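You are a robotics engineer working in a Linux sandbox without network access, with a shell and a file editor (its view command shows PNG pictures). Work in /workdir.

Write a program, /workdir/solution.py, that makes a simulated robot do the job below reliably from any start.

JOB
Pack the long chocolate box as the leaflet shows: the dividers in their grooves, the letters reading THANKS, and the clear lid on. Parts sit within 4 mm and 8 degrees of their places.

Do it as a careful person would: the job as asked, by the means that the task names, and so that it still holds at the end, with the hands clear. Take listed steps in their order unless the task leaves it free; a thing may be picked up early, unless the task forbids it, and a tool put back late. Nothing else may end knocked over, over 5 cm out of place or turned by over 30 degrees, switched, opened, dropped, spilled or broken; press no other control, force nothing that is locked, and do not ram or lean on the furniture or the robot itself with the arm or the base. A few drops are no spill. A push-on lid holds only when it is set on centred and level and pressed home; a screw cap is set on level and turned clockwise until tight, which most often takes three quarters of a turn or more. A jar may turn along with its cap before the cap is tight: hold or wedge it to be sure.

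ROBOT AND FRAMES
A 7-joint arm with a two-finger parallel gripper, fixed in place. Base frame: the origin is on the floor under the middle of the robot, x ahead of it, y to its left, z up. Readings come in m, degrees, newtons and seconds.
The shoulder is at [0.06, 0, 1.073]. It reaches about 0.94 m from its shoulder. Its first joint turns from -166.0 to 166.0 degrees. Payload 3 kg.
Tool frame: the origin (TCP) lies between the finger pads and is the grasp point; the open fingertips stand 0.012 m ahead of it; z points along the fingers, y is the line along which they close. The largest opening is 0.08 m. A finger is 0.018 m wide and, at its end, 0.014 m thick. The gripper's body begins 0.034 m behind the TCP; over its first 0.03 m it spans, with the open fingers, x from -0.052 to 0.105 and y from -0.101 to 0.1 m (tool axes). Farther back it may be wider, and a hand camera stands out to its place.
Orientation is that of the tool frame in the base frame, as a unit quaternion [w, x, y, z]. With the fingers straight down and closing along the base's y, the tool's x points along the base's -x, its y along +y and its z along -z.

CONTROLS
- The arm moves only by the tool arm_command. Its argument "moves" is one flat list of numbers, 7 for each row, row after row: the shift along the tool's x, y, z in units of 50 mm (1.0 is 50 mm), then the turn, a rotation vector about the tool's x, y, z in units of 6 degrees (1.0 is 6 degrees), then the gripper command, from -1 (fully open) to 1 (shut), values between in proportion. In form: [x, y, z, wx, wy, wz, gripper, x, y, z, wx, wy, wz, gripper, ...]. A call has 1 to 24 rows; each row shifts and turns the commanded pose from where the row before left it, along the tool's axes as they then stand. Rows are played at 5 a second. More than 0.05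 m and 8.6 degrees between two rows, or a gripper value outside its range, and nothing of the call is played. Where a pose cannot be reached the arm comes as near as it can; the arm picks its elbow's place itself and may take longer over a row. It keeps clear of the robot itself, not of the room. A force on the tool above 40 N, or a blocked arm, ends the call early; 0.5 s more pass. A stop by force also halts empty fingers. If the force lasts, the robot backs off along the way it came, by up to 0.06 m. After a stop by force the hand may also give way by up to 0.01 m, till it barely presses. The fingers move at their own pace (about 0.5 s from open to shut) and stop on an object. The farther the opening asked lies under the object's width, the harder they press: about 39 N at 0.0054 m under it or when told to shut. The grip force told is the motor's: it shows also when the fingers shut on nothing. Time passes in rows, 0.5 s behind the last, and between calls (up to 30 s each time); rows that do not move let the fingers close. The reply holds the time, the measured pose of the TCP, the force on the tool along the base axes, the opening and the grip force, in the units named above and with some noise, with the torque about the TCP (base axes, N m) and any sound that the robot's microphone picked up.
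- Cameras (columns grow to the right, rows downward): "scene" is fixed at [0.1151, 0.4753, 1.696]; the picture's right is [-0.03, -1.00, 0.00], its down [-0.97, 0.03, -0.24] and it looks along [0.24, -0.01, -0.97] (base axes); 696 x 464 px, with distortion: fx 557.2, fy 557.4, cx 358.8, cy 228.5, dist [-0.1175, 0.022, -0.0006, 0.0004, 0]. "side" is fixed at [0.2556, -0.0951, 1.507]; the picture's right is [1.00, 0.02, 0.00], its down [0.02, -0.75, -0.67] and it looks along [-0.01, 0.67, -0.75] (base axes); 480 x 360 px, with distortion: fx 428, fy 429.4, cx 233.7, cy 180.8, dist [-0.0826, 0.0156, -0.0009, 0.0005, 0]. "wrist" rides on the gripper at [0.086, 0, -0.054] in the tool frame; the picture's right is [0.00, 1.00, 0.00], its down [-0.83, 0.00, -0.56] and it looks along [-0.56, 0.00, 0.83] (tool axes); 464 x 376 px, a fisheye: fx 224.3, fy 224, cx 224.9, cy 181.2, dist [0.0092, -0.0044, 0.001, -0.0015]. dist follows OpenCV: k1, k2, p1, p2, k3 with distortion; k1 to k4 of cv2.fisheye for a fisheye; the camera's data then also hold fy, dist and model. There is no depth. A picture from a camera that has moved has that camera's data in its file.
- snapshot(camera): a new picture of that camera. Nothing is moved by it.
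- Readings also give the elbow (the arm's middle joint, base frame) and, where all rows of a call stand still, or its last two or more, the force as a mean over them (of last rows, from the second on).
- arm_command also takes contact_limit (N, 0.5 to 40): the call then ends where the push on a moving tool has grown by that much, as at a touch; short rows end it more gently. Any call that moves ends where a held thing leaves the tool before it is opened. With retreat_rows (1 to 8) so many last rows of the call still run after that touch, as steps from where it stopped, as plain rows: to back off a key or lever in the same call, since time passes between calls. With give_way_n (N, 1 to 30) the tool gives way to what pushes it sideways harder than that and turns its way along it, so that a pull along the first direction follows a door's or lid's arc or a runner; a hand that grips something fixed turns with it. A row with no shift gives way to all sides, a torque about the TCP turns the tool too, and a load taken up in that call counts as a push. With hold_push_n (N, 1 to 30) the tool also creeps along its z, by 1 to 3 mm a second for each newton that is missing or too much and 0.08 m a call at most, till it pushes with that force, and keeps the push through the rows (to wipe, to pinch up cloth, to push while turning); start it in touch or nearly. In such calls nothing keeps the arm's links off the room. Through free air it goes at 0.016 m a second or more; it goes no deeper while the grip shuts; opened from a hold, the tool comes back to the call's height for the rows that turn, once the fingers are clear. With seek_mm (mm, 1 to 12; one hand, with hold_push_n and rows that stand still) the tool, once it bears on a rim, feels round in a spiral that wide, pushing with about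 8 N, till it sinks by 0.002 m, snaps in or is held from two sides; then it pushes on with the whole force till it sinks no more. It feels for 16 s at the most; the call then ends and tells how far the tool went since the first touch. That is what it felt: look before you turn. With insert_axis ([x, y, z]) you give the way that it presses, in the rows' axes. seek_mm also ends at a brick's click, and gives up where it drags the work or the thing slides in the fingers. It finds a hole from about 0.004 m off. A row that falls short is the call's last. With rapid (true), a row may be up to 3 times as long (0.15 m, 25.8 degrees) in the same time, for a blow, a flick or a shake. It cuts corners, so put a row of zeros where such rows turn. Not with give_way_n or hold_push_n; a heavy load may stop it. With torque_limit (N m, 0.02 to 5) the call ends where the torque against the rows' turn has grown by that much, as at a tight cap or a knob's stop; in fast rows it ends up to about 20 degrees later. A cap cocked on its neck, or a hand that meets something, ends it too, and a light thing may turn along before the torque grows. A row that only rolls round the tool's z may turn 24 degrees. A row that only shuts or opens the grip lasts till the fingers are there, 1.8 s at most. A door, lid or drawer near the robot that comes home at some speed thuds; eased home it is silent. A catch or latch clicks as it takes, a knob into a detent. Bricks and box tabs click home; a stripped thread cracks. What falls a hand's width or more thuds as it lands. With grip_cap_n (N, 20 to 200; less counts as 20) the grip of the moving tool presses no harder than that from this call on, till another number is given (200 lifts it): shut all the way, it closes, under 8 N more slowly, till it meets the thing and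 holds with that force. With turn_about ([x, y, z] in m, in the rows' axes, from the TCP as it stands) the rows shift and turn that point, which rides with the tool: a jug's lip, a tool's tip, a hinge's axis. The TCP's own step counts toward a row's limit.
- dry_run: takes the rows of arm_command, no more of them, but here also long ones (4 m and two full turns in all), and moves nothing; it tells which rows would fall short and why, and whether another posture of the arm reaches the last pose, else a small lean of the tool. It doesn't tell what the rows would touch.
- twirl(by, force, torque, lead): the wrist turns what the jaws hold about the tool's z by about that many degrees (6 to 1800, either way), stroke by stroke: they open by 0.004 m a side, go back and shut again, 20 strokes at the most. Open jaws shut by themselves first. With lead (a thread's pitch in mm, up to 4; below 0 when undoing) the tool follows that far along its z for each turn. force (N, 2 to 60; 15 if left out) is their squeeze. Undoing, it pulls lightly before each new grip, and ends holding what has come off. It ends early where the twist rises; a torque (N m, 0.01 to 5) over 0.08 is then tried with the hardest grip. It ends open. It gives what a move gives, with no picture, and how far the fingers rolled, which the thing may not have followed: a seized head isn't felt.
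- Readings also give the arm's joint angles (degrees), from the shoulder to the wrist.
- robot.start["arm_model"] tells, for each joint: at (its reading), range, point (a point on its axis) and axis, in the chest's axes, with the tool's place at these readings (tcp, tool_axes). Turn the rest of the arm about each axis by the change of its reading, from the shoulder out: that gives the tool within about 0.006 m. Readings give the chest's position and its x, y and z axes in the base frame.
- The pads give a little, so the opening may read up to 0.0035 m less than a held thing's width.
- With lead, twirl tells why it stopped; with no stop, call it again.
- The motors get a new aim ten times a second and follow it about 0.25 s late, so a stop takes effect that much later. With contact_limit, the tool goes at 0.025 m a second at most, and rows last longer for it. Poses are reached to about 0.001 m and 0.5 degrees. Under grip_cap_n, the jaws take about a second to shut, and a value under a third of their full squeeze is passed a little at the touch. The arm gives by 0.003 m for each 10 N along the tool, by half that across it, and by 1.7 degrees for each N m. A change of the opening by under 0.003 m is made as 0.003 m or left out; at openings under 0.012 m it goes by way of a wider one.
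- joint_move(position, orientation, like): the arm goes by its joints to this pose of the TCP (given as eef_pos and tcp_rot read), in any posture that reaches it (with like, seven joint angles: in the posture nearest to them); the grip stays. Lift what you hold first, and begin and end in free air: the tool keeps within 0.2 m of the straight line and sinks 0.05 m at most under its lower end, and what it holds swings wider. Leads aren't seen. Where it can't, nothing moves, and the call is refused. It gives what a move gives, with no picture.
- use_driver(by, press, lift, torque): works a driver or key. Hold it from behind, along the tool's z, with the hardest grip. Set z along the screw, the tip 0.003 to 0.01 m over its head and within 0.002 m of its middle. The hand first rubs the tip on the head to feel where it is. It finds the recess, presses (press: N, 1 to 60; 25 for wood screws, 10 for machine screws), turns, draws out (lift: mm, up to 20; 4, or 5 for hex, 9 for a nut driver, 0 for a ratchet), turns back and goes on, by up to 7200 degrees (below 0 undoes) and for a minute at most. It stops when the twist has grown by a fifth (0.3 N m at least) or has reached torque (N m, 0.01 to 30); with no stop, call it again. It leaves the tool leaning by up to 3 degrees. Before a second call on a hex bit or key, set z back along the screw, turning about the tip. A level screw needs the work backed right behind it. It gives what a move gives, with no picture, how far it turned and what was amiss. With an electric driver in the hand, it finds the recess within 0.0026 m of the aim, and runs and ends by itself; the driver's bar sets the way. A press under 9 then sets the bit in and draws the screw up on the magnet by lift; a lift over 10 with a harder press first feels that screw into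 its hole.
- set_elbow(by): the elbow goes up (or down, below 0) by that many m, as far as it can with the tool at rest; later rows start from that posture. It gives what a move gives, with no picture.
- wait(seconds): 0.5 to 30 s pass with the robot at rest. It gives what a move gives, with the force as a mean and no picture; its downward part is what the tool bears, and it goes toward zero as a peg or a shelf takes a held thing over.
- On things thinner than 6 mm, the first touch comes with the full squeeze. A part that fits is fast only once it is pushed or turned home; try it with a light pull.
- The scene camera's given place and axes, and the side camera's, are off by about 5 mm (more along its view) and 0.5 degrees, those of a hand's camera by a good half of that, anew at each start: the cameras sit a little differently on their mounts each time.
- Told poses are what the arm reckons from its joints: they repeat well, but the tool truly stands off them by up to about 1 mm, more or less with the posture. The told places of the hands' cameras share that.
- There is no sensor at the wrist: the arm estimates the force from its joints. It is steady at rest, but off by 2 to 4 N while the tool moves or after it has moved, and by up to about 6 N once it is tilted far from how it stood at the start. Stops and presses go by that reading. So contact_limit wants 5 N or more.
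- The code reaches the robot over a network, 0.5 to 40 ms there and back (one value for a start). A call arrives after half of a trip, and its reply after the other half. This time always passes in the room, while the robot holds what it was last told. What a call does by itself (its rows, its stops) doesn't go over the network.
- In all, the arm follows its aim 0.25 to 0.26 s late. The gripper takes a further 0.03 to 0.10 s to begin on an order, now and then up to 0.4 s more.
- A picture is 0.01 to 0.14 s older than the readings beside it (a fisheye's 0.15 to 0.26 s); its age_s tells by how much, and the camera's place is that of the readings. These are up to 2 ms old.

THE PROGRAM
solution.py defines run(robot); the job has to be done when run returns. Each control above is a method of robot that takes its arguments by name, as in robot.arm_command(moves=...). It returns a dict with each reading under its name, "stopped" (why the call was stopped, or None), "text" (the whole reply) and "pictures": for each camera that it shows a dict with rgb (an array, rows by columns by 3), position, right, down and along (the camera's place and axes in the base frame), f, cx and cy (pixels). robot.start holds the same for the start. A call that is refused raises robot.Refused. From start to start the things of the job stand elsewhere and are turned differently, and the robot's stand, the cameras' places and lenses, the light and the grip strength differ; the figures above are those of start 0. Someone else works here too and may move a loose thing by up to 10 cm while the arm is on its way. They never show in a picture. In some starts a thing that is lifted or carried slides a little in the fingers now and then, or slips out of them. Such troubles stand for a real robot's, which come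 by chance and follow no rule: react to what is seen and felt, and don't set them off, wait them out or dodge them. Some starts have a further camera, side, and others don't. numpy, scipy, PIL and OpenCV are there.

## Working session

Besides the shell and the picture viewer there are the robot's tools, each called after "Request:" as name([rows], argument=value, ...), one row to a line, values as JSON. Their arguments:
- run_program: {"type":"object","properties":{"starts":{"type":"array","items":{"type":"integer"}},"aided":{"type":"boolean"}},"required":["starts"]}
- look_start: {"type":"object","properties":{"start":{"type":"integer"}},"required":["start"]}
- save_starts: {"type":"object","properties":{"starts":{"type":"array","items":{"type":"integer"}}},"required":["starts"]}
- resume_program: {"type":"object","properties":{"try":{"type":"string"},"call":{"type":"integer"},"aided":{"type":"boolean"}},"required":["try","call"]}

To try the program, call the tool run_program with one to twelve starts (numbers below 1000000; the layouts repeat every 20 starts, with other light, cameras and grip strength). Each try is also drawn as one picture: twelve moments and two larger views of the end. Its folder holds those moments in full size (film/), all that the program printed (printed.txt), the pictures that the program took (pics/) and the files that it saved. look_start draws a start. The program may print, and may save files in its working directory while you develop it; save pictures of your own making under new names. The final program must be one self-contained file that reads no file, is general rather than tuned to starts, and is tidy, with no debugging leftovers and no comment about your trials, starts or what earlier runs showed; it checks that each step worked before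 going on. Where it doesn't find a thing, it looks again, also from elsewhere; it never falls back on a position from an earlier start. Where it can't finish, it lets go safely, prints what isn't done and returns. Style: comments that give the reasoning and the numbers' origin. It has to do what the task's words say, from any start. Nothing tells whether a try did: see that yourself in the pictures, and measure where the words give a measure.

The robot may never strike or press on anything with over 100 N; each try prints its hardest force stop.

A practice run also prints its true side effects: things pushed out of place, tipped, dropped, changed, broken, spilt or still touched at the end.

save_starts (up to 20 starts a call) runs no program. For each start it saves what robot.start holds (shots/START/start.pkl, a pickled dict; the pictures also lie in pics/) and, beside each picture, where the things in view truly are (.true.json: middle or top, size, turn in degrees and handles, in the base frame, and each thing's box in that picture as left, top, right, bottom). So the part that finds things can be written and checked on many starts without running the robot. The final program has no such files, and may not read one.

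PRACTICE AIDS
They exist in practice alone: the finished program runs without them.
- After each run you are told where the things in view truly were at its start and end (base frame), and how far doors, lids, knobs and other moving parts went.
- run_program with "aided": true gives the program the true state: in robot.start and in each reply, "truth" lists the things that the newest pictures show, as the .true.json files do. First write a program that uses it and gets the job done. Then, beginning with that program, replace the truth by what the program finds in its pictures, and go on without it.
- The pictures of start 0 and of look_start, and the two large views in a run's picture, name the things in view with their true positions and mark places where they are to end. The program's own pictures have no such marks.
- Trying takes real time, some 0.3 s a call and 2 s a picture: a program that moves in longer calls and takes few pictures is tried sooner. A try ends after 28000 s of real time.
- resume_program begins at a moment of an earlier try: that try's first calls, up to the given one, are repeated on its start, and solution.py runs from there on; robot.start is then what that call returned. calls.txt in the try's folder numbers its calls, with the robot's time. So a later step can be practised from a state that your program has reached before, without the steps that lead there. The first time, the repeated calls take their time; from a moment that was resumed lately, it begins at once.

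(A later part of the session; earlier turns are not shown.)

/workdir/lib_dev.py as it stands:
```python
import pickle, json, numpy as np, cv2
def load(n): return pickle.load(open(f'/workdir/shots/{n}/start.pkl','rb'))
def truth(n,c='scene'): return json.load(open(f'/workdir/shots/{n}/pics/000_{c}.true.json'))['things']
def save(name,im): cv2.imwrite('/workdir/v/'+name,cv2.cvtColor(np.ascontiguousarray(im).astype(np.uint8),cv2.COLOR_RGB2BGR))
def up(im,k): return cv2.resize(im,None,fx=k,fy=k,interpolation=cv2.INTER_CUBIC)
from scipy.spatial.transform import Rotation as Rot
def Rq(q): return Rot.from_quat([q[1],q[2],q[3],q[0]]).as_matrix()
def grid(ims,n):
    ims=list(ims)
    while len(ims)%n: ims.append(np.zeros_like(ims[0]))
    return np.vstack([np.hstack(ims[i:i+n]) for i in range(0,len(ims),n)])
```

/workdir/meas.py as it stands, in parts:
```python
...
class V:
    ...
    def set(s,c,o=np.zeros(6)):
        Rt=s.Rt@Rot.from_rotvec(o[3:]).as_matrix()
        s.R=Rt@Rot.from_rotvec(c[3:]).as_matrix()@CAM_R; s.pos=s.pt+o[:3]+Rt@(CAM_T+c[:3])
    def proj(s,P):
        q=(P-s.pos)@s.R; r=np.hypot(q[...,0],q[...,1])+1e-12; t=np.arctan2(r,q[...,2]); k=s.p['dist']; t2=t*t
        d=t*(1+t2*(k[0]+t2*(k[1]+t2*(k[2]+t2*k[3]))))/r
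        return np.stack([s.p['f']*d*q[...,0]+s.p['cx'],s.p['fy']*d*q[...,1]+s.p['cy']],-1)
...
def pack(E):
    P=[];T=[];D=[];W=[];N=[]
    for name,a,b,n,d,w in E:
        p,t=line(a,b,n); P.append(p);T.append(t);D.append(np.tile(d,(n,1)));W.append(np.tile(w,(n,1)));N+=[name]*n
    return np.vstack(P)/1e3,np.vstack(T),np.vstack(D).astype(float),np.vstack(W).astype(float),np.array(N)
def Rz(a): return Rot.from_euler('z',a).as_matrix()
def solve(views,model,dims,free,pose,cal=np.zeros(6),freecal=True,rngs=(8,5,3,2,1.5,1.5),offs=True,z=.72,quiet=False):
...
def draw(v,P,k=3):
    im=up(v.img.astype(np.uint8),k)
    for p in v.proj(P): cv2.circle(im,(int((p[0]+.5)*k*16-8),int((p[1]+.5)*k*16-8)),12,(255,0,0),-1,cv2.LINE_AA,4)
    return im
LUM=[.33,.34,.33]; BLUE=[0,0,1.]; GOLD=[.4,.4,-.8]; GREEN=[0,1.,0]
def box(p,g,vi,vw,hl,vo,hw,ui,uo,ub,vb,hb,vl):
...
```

```bash
cd /workdir; d=$(ls -d runs/* | tail -1); cp $d/tour.pkl tour2.pkl; sed -n '16,32p' $d/printed.txt; echo; tail -24 $d/printed.txt; python3 -c "
from lib_dev import *
L=pickle.load(open('tour2.pkl','rb'))
g=lambda a:np.clip(255*(a/255.)**.8,0,255).astype(np.uint8)
ims=[p['rgb'] for p in L['div'] if p['model']=='fisheye']
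save('a.png',grid([up(g(i[150:340,155:295]),3.2) for i in [ims[1],ims[3],ims[4],ims[6]]+[p['rgb'] for p in L['held'][1:]]],4))
"
```

```text
go [ 0.1 -0.8 -0.6] None [0.4, 1.0, -0.3] 0.0156 0.0
go [ 0.  -1.3 -0.6] None [-2.1, -0.9, 1.4] 0.0156 0.0
go [ 0.1 -1.2 -0.5] None [-2.0, -0.8, 1.4] 0.0016 20.4
go [ 0.2 -0.6 -0.5] None [2.2, 1.0, -1.9] 0.0016 20.8
go [ 0.5 -0.8 -0.2] None [0.3, 0.0, 0.0] 0.0016 20.1
go [-0.1 -0.9 -0.1] None [-0.9, 0.1, 0.2] 0.0016 20.6
go [ 0.  -1.5 -0.5] None [-0.1, 0.0, 0.6] 0.0016 20.5
go [ 0.5 -1.  -0.4] None [-1.8, 0.1, -2.5] 0.0016 20.0
go [ 0.2 -0.4  0.1] None [1.2, -0.8, -2.0] 0.0016 19.9
go [-0.1 -0.7 -0.9] None [0.6, -1.7, -0.5] 0.0016 20.0
go [ 0.  -0.6 -0.6] None [0.4, -1.4, -0.1] 0.0016 20.7
go [ 0.  -0.6 -0.6] None [0.3, -1.4, -0.1] 0.0155 0.0
go [-0.1 -0.9 -0.6] None [-0.2, -1.6, -0.4] 0.0155 0.0
go [ 0.1 -0.5 -0.6] None [-1.1, -0.1, -0.6] 0.08 0.0
go [ 0.1 -0.5 -0.6] None [-1.2, -0.2, -0.6] 0.0601 0.2
go [ 0.2 -0.5 -0.6] None [-1.0, -0.2, -0.6] 0.04 0.1
go [ 0.2 -0.5 -0.6] None [-1.1, -0.3, -0.7] 0.0161 0.0

go [ 1.3 -1.1  0.3] None [-0.4, 0.0, -1.7] 0.08 0.1
go [ 0.7 -0.6  0. ] None [-0.5, -0.4, -0.7] 0.08 0.1
go [ 1.1 -0.8 -0.1] None [-0.5, -0.7, -0.5] 0.0463 0.1
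go [ 0.5 -0.6  0.5] None [-0.8, 0.7, -0.6] 0.0433 0.1
go [ 0.5 -0.7  0.5] None [-0.8, 0.5, -0.6] 0.0291 18.3
go [ 0.8 -0.4  0. ] None [0.1, 0.1, -1.5] 0.0291 18.1
go [ 0.9 -0.9 -0.1] None [-0.1, 0.5, -0.9] 0.0291 18.5
go [ 0.7 -1.2  0.4] None [0.0, -1.6, -1.6] 0.0291 18.4
go [ 0.8 -0.7  0.2] None [-2.1, -0.5, -1.1] 0.0291 18.4
go [ 0.7 -0.9  0.6] None [-0.9, 1.9, 0.8] 0.0291 18.0
go [ 0.7 -0.7  0.6] None [-1.0, 0.2, 0.3] 0.0291 18.8
go [ 0.7 -0.7  0.6] None [-0.9, 0.2, 0.6] 0.0441 0.1
go [ 0.6 -0.7  0.4] None [1.8, 0.2, 0.5] 0.0441 0.1
go [ 0.4 -0.6  0.2] None [0.3, -0.4, -0.5] 0.0042 0.0
go [ 0.8 -0.7  0.4] None [2.3, -0.4, 0.1] 0.0 21.0
go [ 0.7 -0.6  0.5] None [-1.6, -1.7, 0.8] 0.0 21.9
go [ 1.  -0.7  0.6] None [-0.8, 0.3, -0.4] 0.0 21.0
go [ 0.8 -0.7  0.4] None [-0.8, 1.1, -1.5] 0.0 21.7
go [ 0.6 -0.5  0.5] None [-0.1, 1.0, -1.4] 0.0 21.8
go [ 0.5 -0.4  1.1] None [-0.2, 0.8, 0.9] 0.0 21.8
go [ 0.5 -0.4  2.1] None [-0.3, -0.7, 4.4] 0.0 21.2
go [ 0.5 -0.4  3.1] None [-0.3, -1.9, 6.6] 0.0 21.4
go [ 0.5 -0.4  4.1] None [-0.2, -2.9, 8.7] 0.0 20.9
go [ 0.8 -1.2  0.1] None [-0.5, -1.5, -0.1] 0.0 21.3
```

View /workdir/v/a.png

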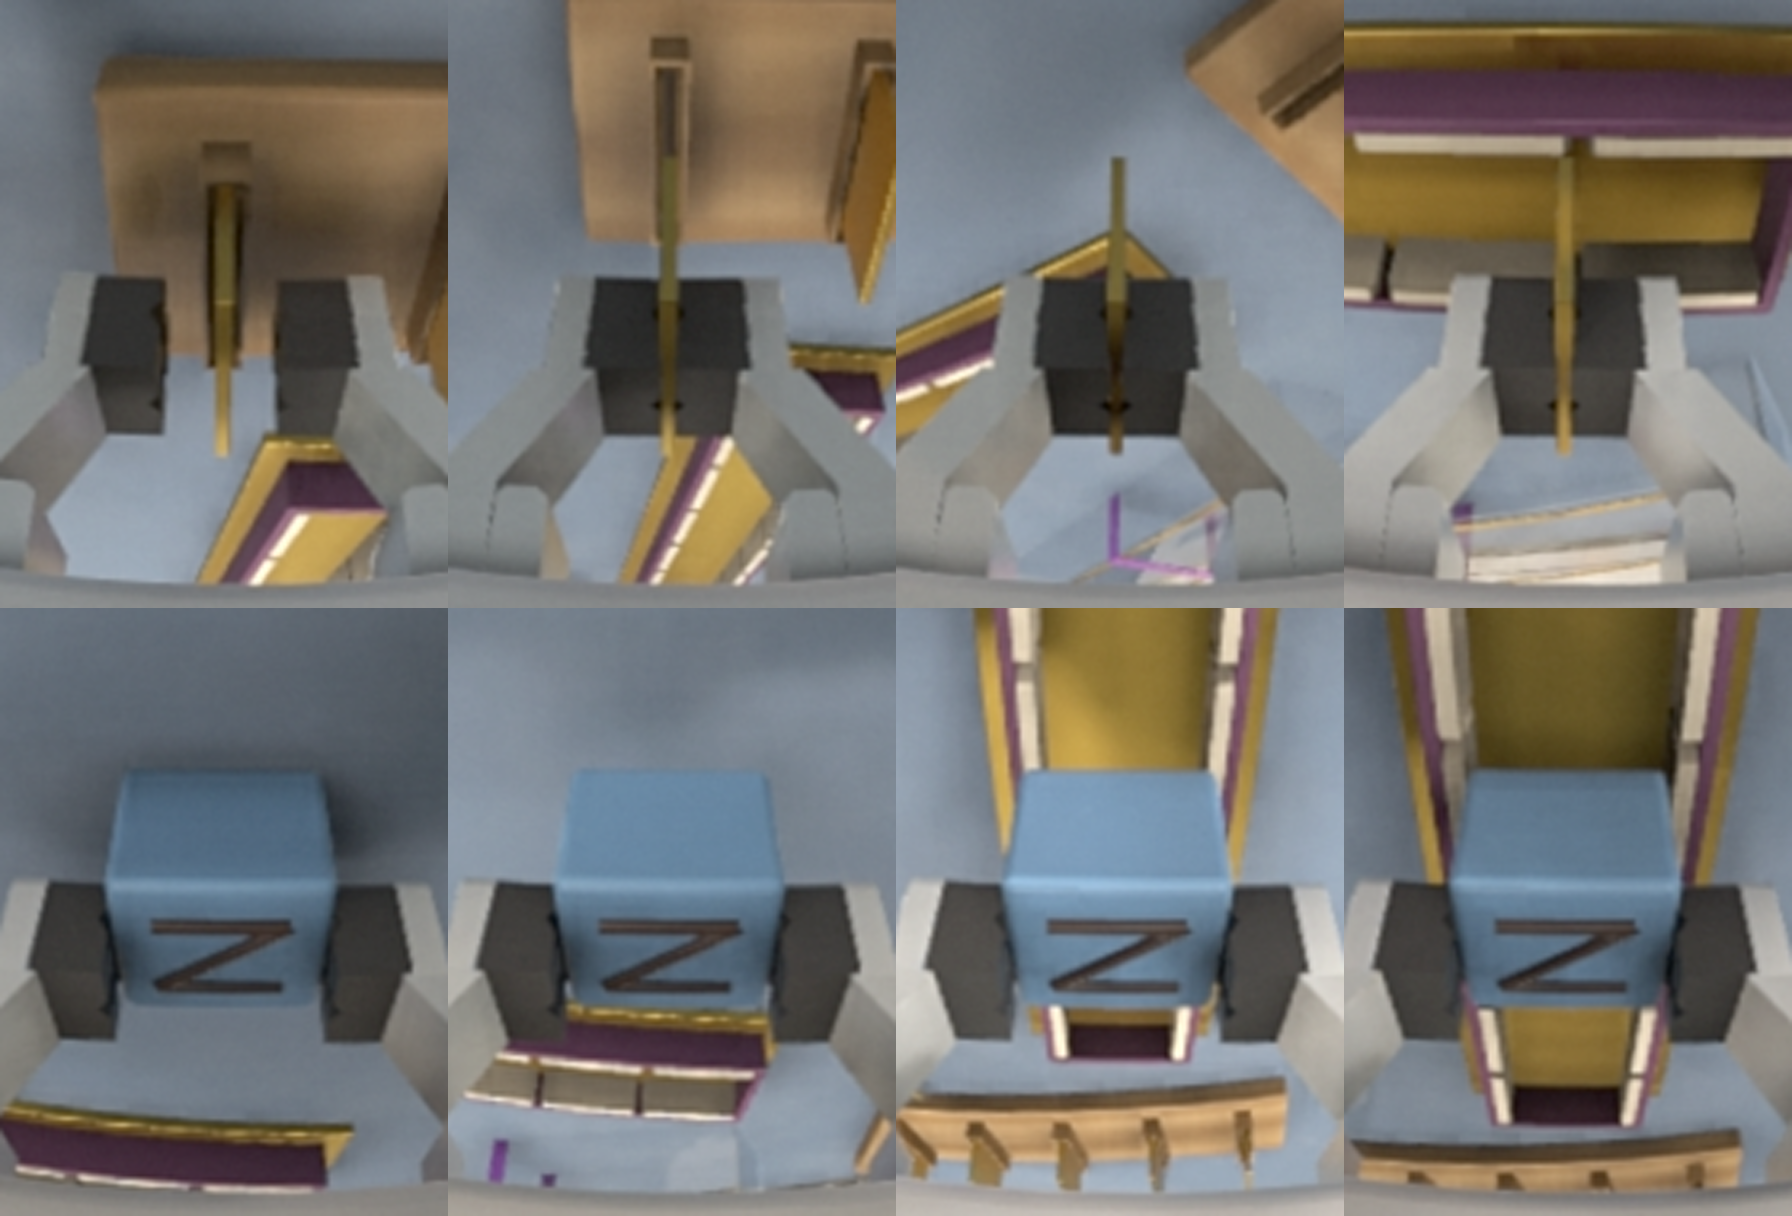

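```bash
cd /workdir; cat > m2.py <<'E'
from meas import *
L=pickle.load(open('tour2.pkl','rb'))
vs=[V(p) for p in L['box']]
d=dict(p=35.5,g=3.8,vi=16.5,vw=19.5,hl=17,vo=21.8,hw=17.5,ui=105.3,uo=107.5,ub=115.3,vb=29.5,hb=3,vl=19.5)
free='p g vi vw hl vo hw ui uo vb hb vl ub'.split()
pose,cal,d,O=solve(vs,box,d,free,[.3256,.5188,np.radians(-64.5)],cal=np.array([-3.69,1.53,-1.69,7.82,-4.04,-2.16])/1e3,rngs=(4,3,2,2,1.5,1.5,1.5),offs=False)
pose,cal,d,O=solve(vs,box,d,free[1:],pose,cal=cal,rngs=(2,2,1.5,1.5,1.5))
np.save('cal0.npy',cal)
WOOD=[.6,0,-.6]; G2=[.3,.5,-.8]
def rack(a,b,hb,p,cl,ct,ch,sa,sb,sh):
    E=[];B=[((-a,-b,0),(a,b,hb))]
    for s in (1,-1):
        for h in (0,hb):
            E.append(('b',(-a+2,s*b,h),(a-2,s*b,h),8,(0,-s,0),WOOD)); E.append(('b',(s*a,-b+2,h),(s*a,b-2,h),20,(-s,0,0),WOOD))
    for i in range(-2,3):
        y=i*p; B.append(((-cl,y-ct,hb),(cl,y+ct,ch))); B.append(((-sa,y-sb,hb),(sa,y+sb,sh)))
        for s in (1,-1):
            E.append(('t',(-cl+1,y+s*ct,ch),(cl-1,y+s*ct,ch),6,(0,-s,0),[.5,.5,0]))
            E.append(('e',(s*cl,y-.4,ch),(s*cl,y+.4,ch),2,(-s,0,0),[.6,.6,-.6]))
            E.append(('v',(s*cl,y,sh+4),(s*cl,y,ch-2),4,(-s,0,0),[.5,.3,-1]))
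            E.append(('s',(-sa+1,y+s*sb,hb),(sa-1,y+s*sb,hb),6,(0,s,0),LUM))
            E.append(('s',(s*sa,y-sb+1,hb),(s*sa,y+sb-1,hb),2,(s,0,0),LUM))
    return pack(E),B
vr=[V(p) for p in L['rack']]
dd=dict(a=30,b=90,hb=10,p=36,cl=19,ct=1.1,ch=36,sa=21,sb=3,sh=18)
pr,_,dd,O=solve(vr,rack,dd,'a b hb p cl ct ch sa sb'.split(),[.2572,.7078,np.radians(-55)],cal=cal,freecal=False,rngs=(3,2,2,2,1.5,1.5))
def lid(a,b,h,gw,rw,rb):
    E=[]
    for s in (1,-1):
        for x0,x1 in ((-a+3,-8),(8,a-3)):
            E.append(('g',(x0,s*b,h),(x1,s*b,h),10,(0,-s,0),GOLD)); E.append(('g',(x0,s*gw,h),(x1,s*gw,h),10,(0,s,0),GOLD))
        for t in (1,-1):
            E.append(('e',(s*a,t*(b+gw)/2-.3,h),(s*a,t*(b+gw)/2+.3,h),2,(-s,0,0),GOLD))
            E.append(('r',(s*rw,t*rb,3),(s*rw,t*rb,h-5),5,(-s,0,0),[.5,-1,.5]))
        E.append(('r',(s*rw,-b+4,h),(s*rw,b-4,h),8,(-s,0,0),[.5,-1,.5]))
        E.append(('r',(-rw+1,s*rb,0),(rw-1,s*rb,0),3,(0,0,1),[.5,-1,.5]))
    return pack(E),[((0,0,-5),(1,1,-4))]
vl=[V(p) for p in L['lid']]
dl=dict(a=111,b=25,h=32,gw=22.5,rw=4,rb=25)
pl,_,dl,O=solve(vl,lid,dl,list(dl),[.433,.598,np.radians(-39)],cal=cal,freecal=False,rngs=(3,2,2,2,1.5,1.5))
def ortho(v,c,yaw,z,w,h,res):
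    X,Y=np.meshgrid(np.arange(-w,w,res)+res/2,-(np.arange(-h,h,res)+res/2)); P=np.stack([X,Y,0*X],-1)@Rz(np.radians(yaw)).T+[c[0],c[1],z]
    px=v.proj(P).astype(np.float32); return cv2.remap(v.img.astype(np.uint8),px[...,0],px[...,1],cv2.INTER_CUBIC)
T={t['name'].split()[0]:t for t in truth(0)}
ims=[]
for n in 'pink yellow green blue orange purple'.split():
    v=V(L[n][1]); v.set(cal); t=T[n]; im=ortho(v,t['centre'],t['yaw'],t['foot_top_z'][1],.02,.02,.0001)
    for k in range(0,400,50): im[k,::4]=255; im[::4,k]=255
    ims.append(im)
a=grid(ims,3)
P=lid(**dl)[0][0]@Rz(pl[2]).T+[*pl[:2],.72]
b=draw(vl[1],P,4)[400:900,330:1530]
save('a.png',np.vstack([a,b]))
E
time python3 m2.py | grep -v '^ *\['
```

```text
rms [(249, 0.15), (252, 0.1), (319, 0.14), (169, 0.19), (147, 0.22), (250, 0.22), (247, 0.23), (320, 0.16), (260, 0.19)]
pose [0.3256 0.519 ] -64.38 cal [-3.34  0.69 -2.99  5.93 -8.15 -8.48]
{'p': 35.55, 'g': 4.09, 'vi': 16.33, 'vw': 19.61, 'hl': 18.63, 'vo': 22.35, 'hw': 18.6, 'ui': 105.61, 'uo': 108.05, 'ub': 115.29, 'vb': 29.47, 'hb': 4.6, 'vl': 19.62}
rms [(249, 0.13), (252, 0.1), (317, 0.12), (170, 0.17), (146, 0.16), (251, 0.08), (248, 0.14), (320, 0.13), (263, 0.11)]
pose [0.3257 0.5191] -64.53 cal [-3.62  1.31 -2.48  8.32 -6.45 -5.1 ]
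{'p': 35.55, 'g': 4.07, 'vi': 16.32, 'vw': 19.61, 'hl': 18.0, 'vo': 22.35, 'hw': 17.97, 'ui': 105.61, 'uo': 108.01, 'ub': 115.15, 'vb': 29.47, 'hb': 3.9, 'vl': 19.61}
rms [(123, 0.14), (76, 0.18), (124, 0.26), (98, 0.17), (156, 0.14), (167, 0.13)]
pose [0.2575 0.7073] -55.42 cal [-3.62  1.31 -2.48  8.32 -6.45 -5.1 ]
{'a': 29.78, 'b': 89.54, 'hb': 8.85, 'p': 35.9, 'cl': 18.79, 'ct': 0.97, 'ch': 35.51, 'sa': 21.19, 'sb': 2.82, 'sh': 18.0}
rms [(127, 0.14), (127, 0.23), (121, 0.09), (121, 0.11)]
pose [0.4329 0.5978] -39.32 cal [-3.62  1.31 -2.48  8.32 -6.45 -5.1 ]
{'a': 109.64, 'b': 25.15, 'h': 31.04, 'gw': 21.88, 'rw': 4.14, 'rb': 25.31}
real	0m18.453s
user	0m25.828s
sys	0m0.422s
```

View /workdir/v/a.png

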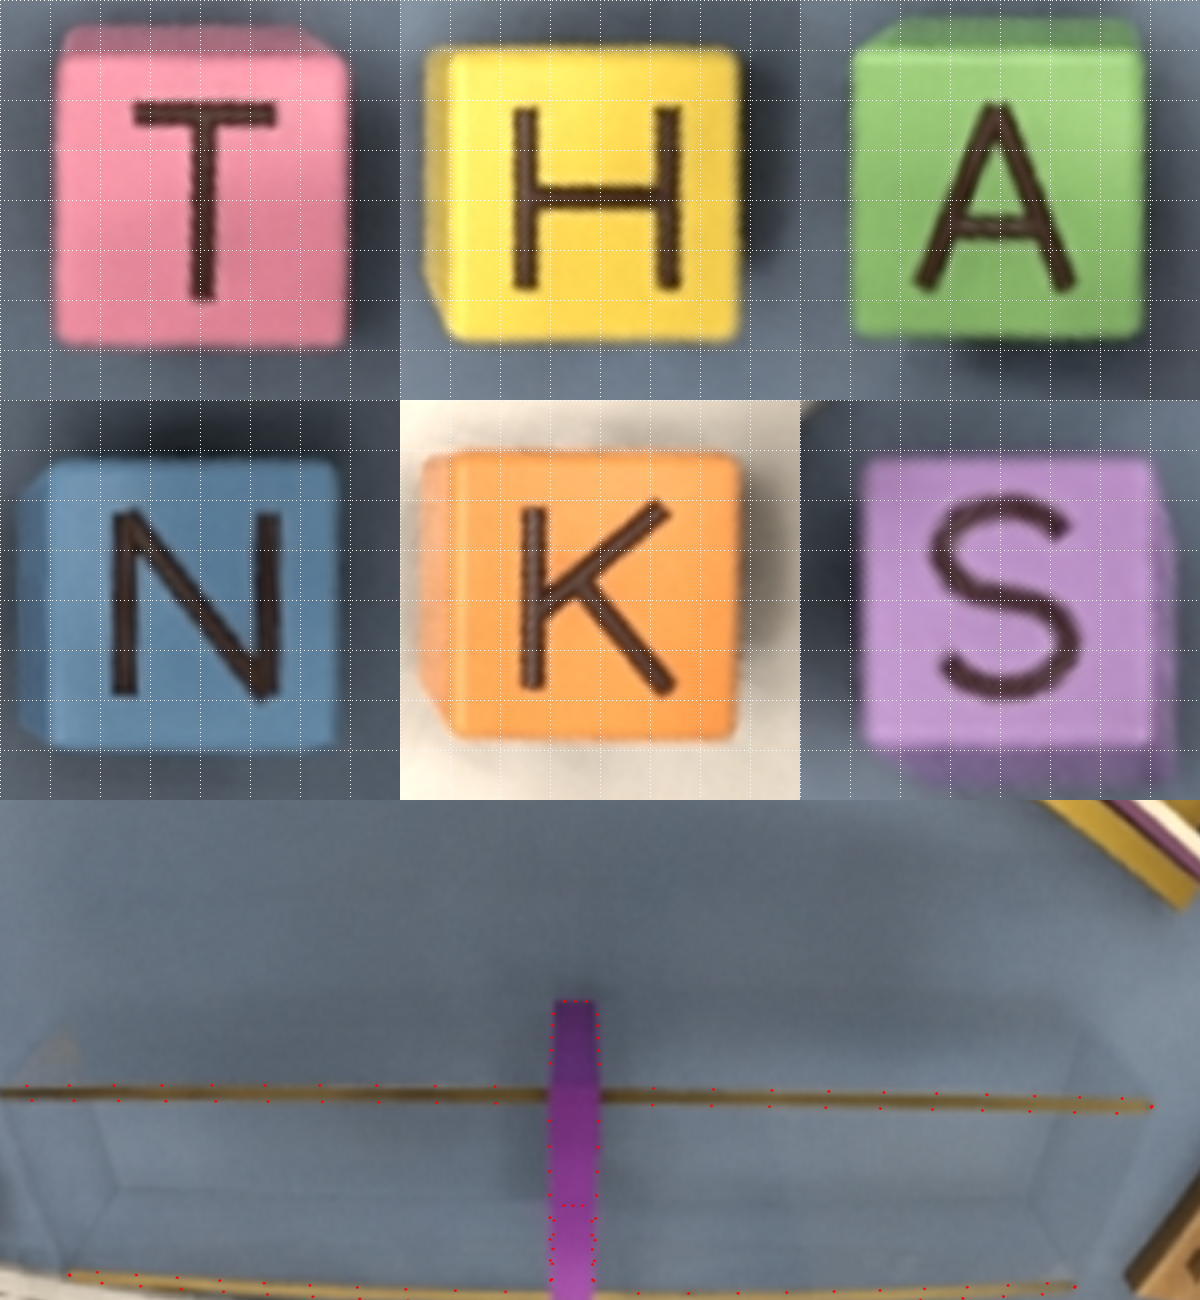

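Request:
save_starts(starts=[20,21,22,23,24,25,26,27,28,29,30,31,32,33,34,35,36,37,38,39])

```text
shots/20: start.pkl, pics/000_scene.true.json, pics/000_wrist.true.json, pics/000_side.true.json
shots/21: start.pkl, pics/000_scene.true.json, pics/000_wrist.true.json, pics/000_side.true.json
shots/22: start.pkl, pics/000_scene.true.json, pics/000_wrist.true.json, pics/000_side.true.json
shots/23: start.pkl, pics/000_scene.true.json, pics/000_wrist.true.json, pics/000_side.true.json
shots/24: start.pkl, pics/000_scene.true.json, pics/000_wrist.true.json, pics/000_side.true.json
shots/25: start.pkl, pics/000_scene.true.json, pics/000_wrist.true.json, pics/000_side.true.json
shots/26: start.pkl, pics/000_scene.true.json, pics/000_wrist.true.json, pics/000_side.true.json
shots/27: start.pkl, pics/000_scene.true.json, pics/000_wrist.true.json, pics/000_side.true.json
shots/28: start.pkl, pics/000_scene.true.json, pics/000_wrist.true.json, pics/000_side.true.json
shots/29: start.pkl, pics/000_scene.true.json, pics/000_wrist.true.json, pics/000_side.true.json
shots/30: start.pkl, pics/000_scene.true.json, pics/000_wrist.true.json, pics/000_side.true.json
shots/31: start.pkl, pics/000_scene.true.json, pics/000_wrist.true.json, pics/000_side.true.json
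shots/32: start.pkl, pics/000_scene.true.json, pics/000_wrist.true.json, pics/000_side.true.json
shots/33: start.pkl, pics/000_scene.true.json, pics/000_wrist.true.json, pics/000_side.true.json
shots/34: start.pkl, pics/000_scene.true.json, pics/000_wrist.true.json, pics/000_side.true.json
shots/35: start.pkl, pics/000_scene.true.json, pics/000_wrist.true.json, pics/000_side.true.json
shots/36: start.pkl, pics/000_scene.true.json, pics/000_wrist.true.json, pics/000_side.true.json
shots/37: start.pkl, pics/000_scene.true.json, pics/000_wrist.true.json, pics/000_side.true.json
shots/38: start.pkl, pics/000_scene.true.json, pics/000_wrist.true.json, pics/000_side.true.json
shots/39: start.pkl, pics/000_scene.true.json, pics/000_wrist.true.json, pics/000_side.true.json
```

Request:
save_starts(starts=[40,41,42,43,44,45,46,47,48,49,50,51,52,53,54,55,56,57,58,59])

```text
shots/40: start.pkl, pics/000_scene.true.json, pics/000_wrist.true.json, pics/000_side.true.json
shots/41: start.pkl, pics/000_scene.true.json, pics/000_wrist.true.json, pics/000_side.true.json
shots/42: start.pkl, pics/000_scene.true.json, pics/000_wrist.true.json, pics/000_side.true.json
shots/43: start.pkl, pics/000_scene.true.json, pics/000_wrist.true.json, pics/000_side.true.json
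shots/44: start.pkl, pics/000_scene.true.json, pics/000_wrist.true.json, pics/000_side.true.json
shots/45: start.pkl, pics/000_scene.true.json, pics/000_wrist.true.json, pics/000_side.true.json
shots/46: start.pkl, pics/000_scene.true.json, pics/000_wrist.true.json, pics/000_side.true.json
shots/47: start.pkl, pics/000_scene.true.json, pics/000_wrist.true.json, pics/000_side.true.json
shots/48: start.pkl, pics/000_scene.true.json, pics/000_wrist.true.json, pics/000_side.true.json
shots/49: start.pkl, pics/000_scene.true.json, pics/000_wrist.true.json, pics/000_side.true.json
shots/50: start.pkl, pics/000_scene.true.json, pics/000_wrist.true.json, pics/000_side.true.json
shots/51: start.pkl, pics/000_scene.true.json, pics/000_wrist.true.json, pics/000_side.true.json
shots/52: start.pkl, pics/000_scene.true.json, pics/000_wrist.true.json, pics/000_side.true.json
shots/53: start.pkl, pics/000_scene.true.json, pics/000_wrist.true.json, pics/000_side.true.json
shots/54: start.pkl, pics/000_scene.true.json, pics/000_wrist.true.json, pics/000_side.true.json
shots/55: start.pkl, pics/000_scene.true.json, pics/000_wrist.true.json, pics/000_side.true.json
shots/56: start.pkl, pics/000_scene.true.json, pics/000_wrist.true.json, pics/000_side.true.json
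shots/57: start.pkl, pics/000_scene.true.json, pics/000_wrist.true.json, pics/000_side.true.json
shots/58: start.pkl, pics/000_scene.true.json, pics/000_wrist.true.json, pics/000_side.true.json
shots/59: start.pkl, pics/000_scene.true.json, pics/000_wrist.true.json, pics/000_side.true.json
```

```bash
cd /workdir
cat > c1.py <<'E'
from lib_dev import *
def proj(p,P):
    R=np.column_stack([p['right'],p['down'],p['along']]); q=(P-p['position'])@R; k=p['dist']
    x,y=q[...,0]/q[...,2],q[...,1]/q[...,2]; r2=x*x+y*y; d=1+r2*(k[0]+r2*(k[1]+r2*k[4]))
    return np.stack([p['f']*(x*d+2*k[2]*x*y+k[3]*(r2+2*x*x))+p['cx'],p['fy']*(y*d+k[2]*(r2+2*y*y)+2*k[3]*x*y)+p['cy']],-1)
ims=[]
for i in range(60):
    s=load(i); p=s['pictures']['scene']; c=p['position']+p['along']*(.72-p['position'][2])/p['along'][2]
    T=[t for t in truth(i)+truth(i,'side' if 'side' in s['pictures'] else 'scene') if any(k in t['name'] for k in ('letter','long','lid','card d'))]
    X=np.array([t['centre'][:2] for t in T]); a=np.arctan2(c[1],c[0]-.06)
    Y=(X-c[:2])@np.array([[np.cos(a),-np.sin(a)],[np.sin(a),np.cos(a)]])
    if i<24: print(i,'side' in s['pictures'],c[:2].round(2),round(np.hypot(c[0]-.06,c[1]),2),Y.min(0).round(2),Y.max(0).round(2))
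    elif 'side' not in s['pictures']: print('no side',i)
    if i>=20: ims.append(cv2.resize(p['rgb'],(232,155),interpolation=cv2.INTER_AREA))
save('a.png',grid(ims,8))
E
python3 c1.py
```

```text
0 True [0.35 0.47] 0.55 [-0.15 -0.17] [0.22 0.24]
1 True [0.35 0.51] 0.59 [-0.17 -0.28] [0.14 0.23]
2 True [0.25 0.55] 0.58 [-0.19 -0.3 ] [0.11 0.23]
3 True [0.31 0.12] 0.28 [-0.08 -0.31] [0.23 0.21]
4 True [0.46 0.08] 0.41 [-0.18 -0.29] [0.13 0.25]
5 True [ 0.39 -0.27] 0.43 [-0.2  -0.26] [0.13 0.26]
6 True [0.47 0.17] 0.44 [-0.16 -0.4 ] [0.19 0.2 ]
7 True [0.3  0.43] 0.49 [-0.04 -0.24] [0.29 0.23]
8 True [0.64 0.11] 0.59 [-0.11 -0.21] [0.23 0.23]
9 True [0.27 0.49] 0.53 [-0.15 -0.31] [0.21 0.28]
10 True [0.39 0.4 ] 0.52 [-0.09 -0.19] [0.19 0.3 ]
11 True [0.16 0.48] 0.49 [-0.11 -0.37] [0.24 0.13]
12 True [0.24 0.54] 0.57 [-0.23 -0.41] [0.14 0.22]
13 True [0.28 0.48] 0.52 [-0.24 -0.33] [0.16 0.25]
14 True [0.36 0.64] 0.71 [-0.22 -0.28] [0.09 0.27]
15 True [0.27 0.52] 0.56 [-0.14 -0.27] [0.21 0.17]
16 True [ 0.33 -0.17] 0.33 [-0.08 -0.28] [0.23 0.23]
17 True [0.34 0.44] 0.52 [-0.12 -0.27] [0.2  0.25]
18 True [0.22 0.38] 0.41 [-0.09 -0.35] [0.34 0.17]
19 True [0.51 0.12] 0.47 [-0.09 -0.27] [0.19 0.27]
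20 True [0.24 0.56] 0.59 [-0.22 -0.34] [0.21 0.07]
21 True [0.32 0.45] 0.52 [-0.1  -0.27] [0.2  0.25]
22 True [0.2  0.59] 0.61 [-0.24 -0.36] [0.08 0.16]
23 True [0.35 0.08] 0.3 [-0.1  -0.26] [0.21 0.26]
```

View /workdir/v/a.png

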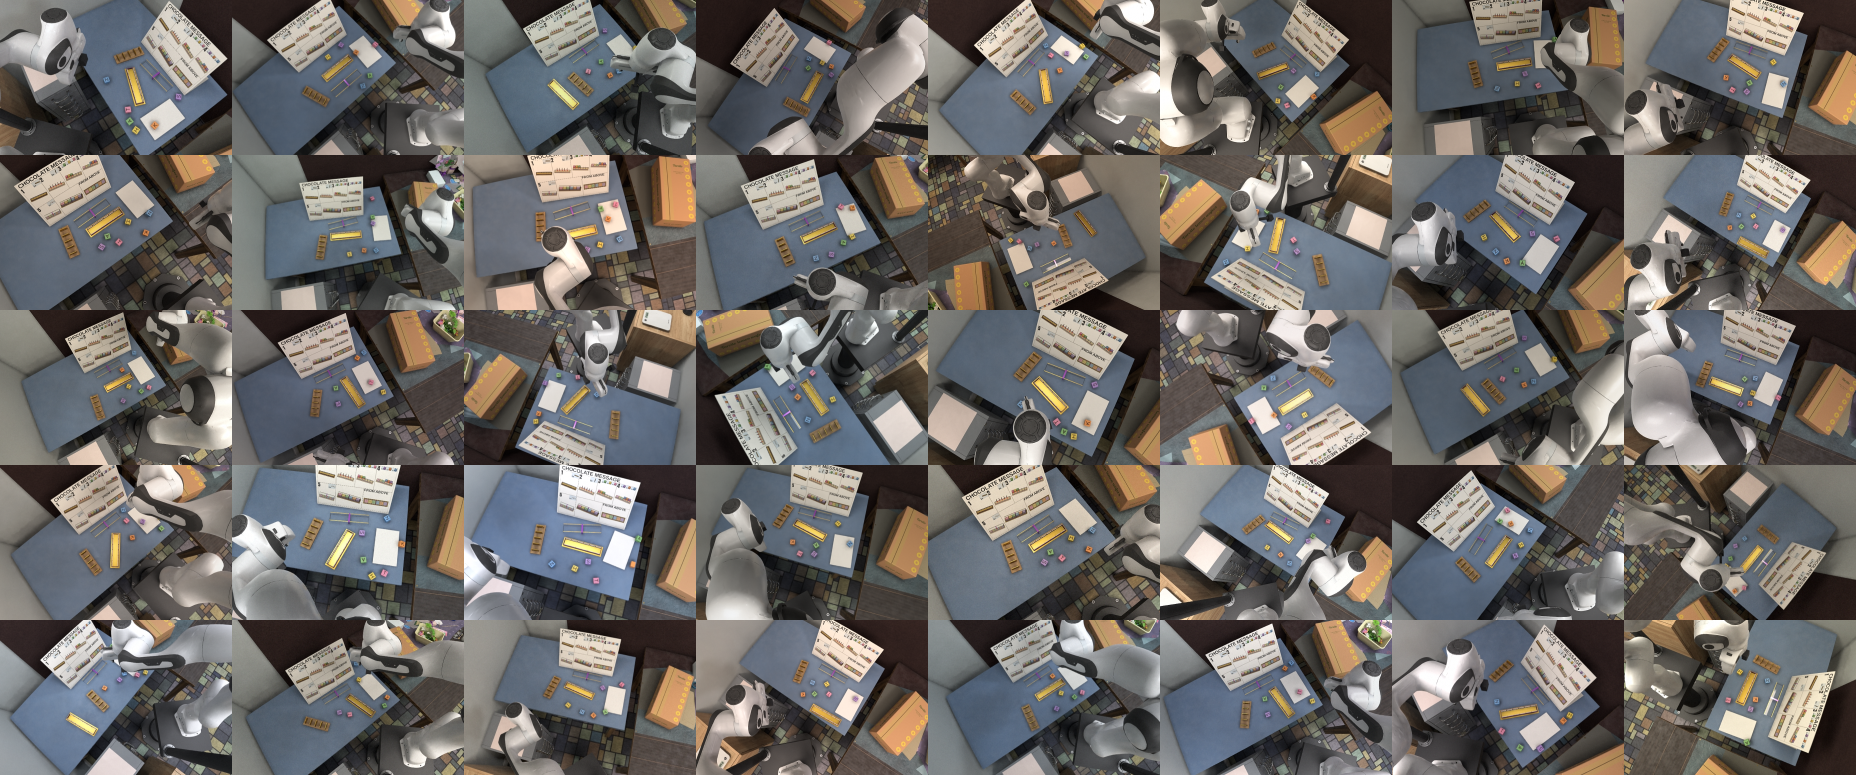

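```bash
cd /workdir; cat > solution.py <<'E'
import numpy as np
from scipy.spatial.transform import Rotation as Rot
def Rq(q): return Rot.from_quat([q[1],q[2],q[3],q[0]]).as_matrix()
def down(yaw,pitch=0):
    c,s=np.cos(np.radians(yaw)),np.sin(np.radians(yaw))
    R=np.array([[c,s,0],[s,-c,0],[0,0,-1.]]).T
    return R@Rot.from_euler('y',pitch,degrees=True).as_matrix()
def run(robot):
    S={'r':robot.start}
    def go(p,R,g=-1):
        r=S['r']; p0=np.array(r['eef_pos']); R0=Rq(r['tcp_rot'])
        rv=Rot.from_matrix(R0.T@R).as_rotvec(); d=np.array(p)-p0
        n=int(max(1,np.ceil(np.linalg.norm(d)/.045),np.ceil(np.degrees(np.linalg.norm(rv))/8)))
        rows=[list((R0@Rot.from_rotvec(rv*i/n).as_matrix()).T@d/n/.05)+list(np.degrees(rv)/n/6)+[g] for i in range(n)]+[[0]*6+[g]]*2
        for i in range(0,len(rows),24):
            S['r']=r=robot.arm_command(moves=[float(x) for w in rows[i:i+24] for x in w])
        if r['stopped'] or np.linalg.norm(r['eef_pos']-np.array(p))>.004: print(r['stopped'],p,r['eef_pos'])
    p=robot.start['pictures']['scene']; c=p['position']+p['along']*(.72-p['position'][2])/p['along'][2]
    az=np.arctan2(c[1],c[0]-.06); r=np.clip(np.hypot(c[0]-.06,c[1])-.03,.38,.6)
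    go([*robot.start['eef_pos'][:2],1.03],down(180))
    for t in (.17,0,-.17):
        a=az+t/r
        go([.06+r*np.cos(a),r*np.sin(a),1.03],down(np.degrees(az)+180,15)); robot.snapshot(camera='wrist')
E
cat >> lib_dev.py <<'E'
import glob,os
def rundir(k): return sorted(glob.glob(f'/workdir/runs/{k:03d}_*'))
def pics(d,cam='wrist'):
    out=[]
    for f in sorted(glob.glob(f'{d}/pics/*_{cam}.json'),key=lambda f:int(os.path.basename(f).split('_')[0])):
        p=json.load(open(f)); p={k:(np.array(v) if isinstance(v,list) else v) for k,v in p.items()}
        p['rgb']=cv2.imread(f[:-4]+'png')[...,::-1].copy(); p['n']=int(os.path.basename(f).split('_')[0]); out.append(p)
    return out
def alltruth(n):
    d={}
    for k in (n%20,n%20+20,n%20+40):
        for c in ('scene','side','wrist'):
            for t in truth(k,c):
                if 'yaw' in t: d[(t['name'],tuple(t['centre']))]=t
    return list(d.values())
E
```

```text
(no output)
```

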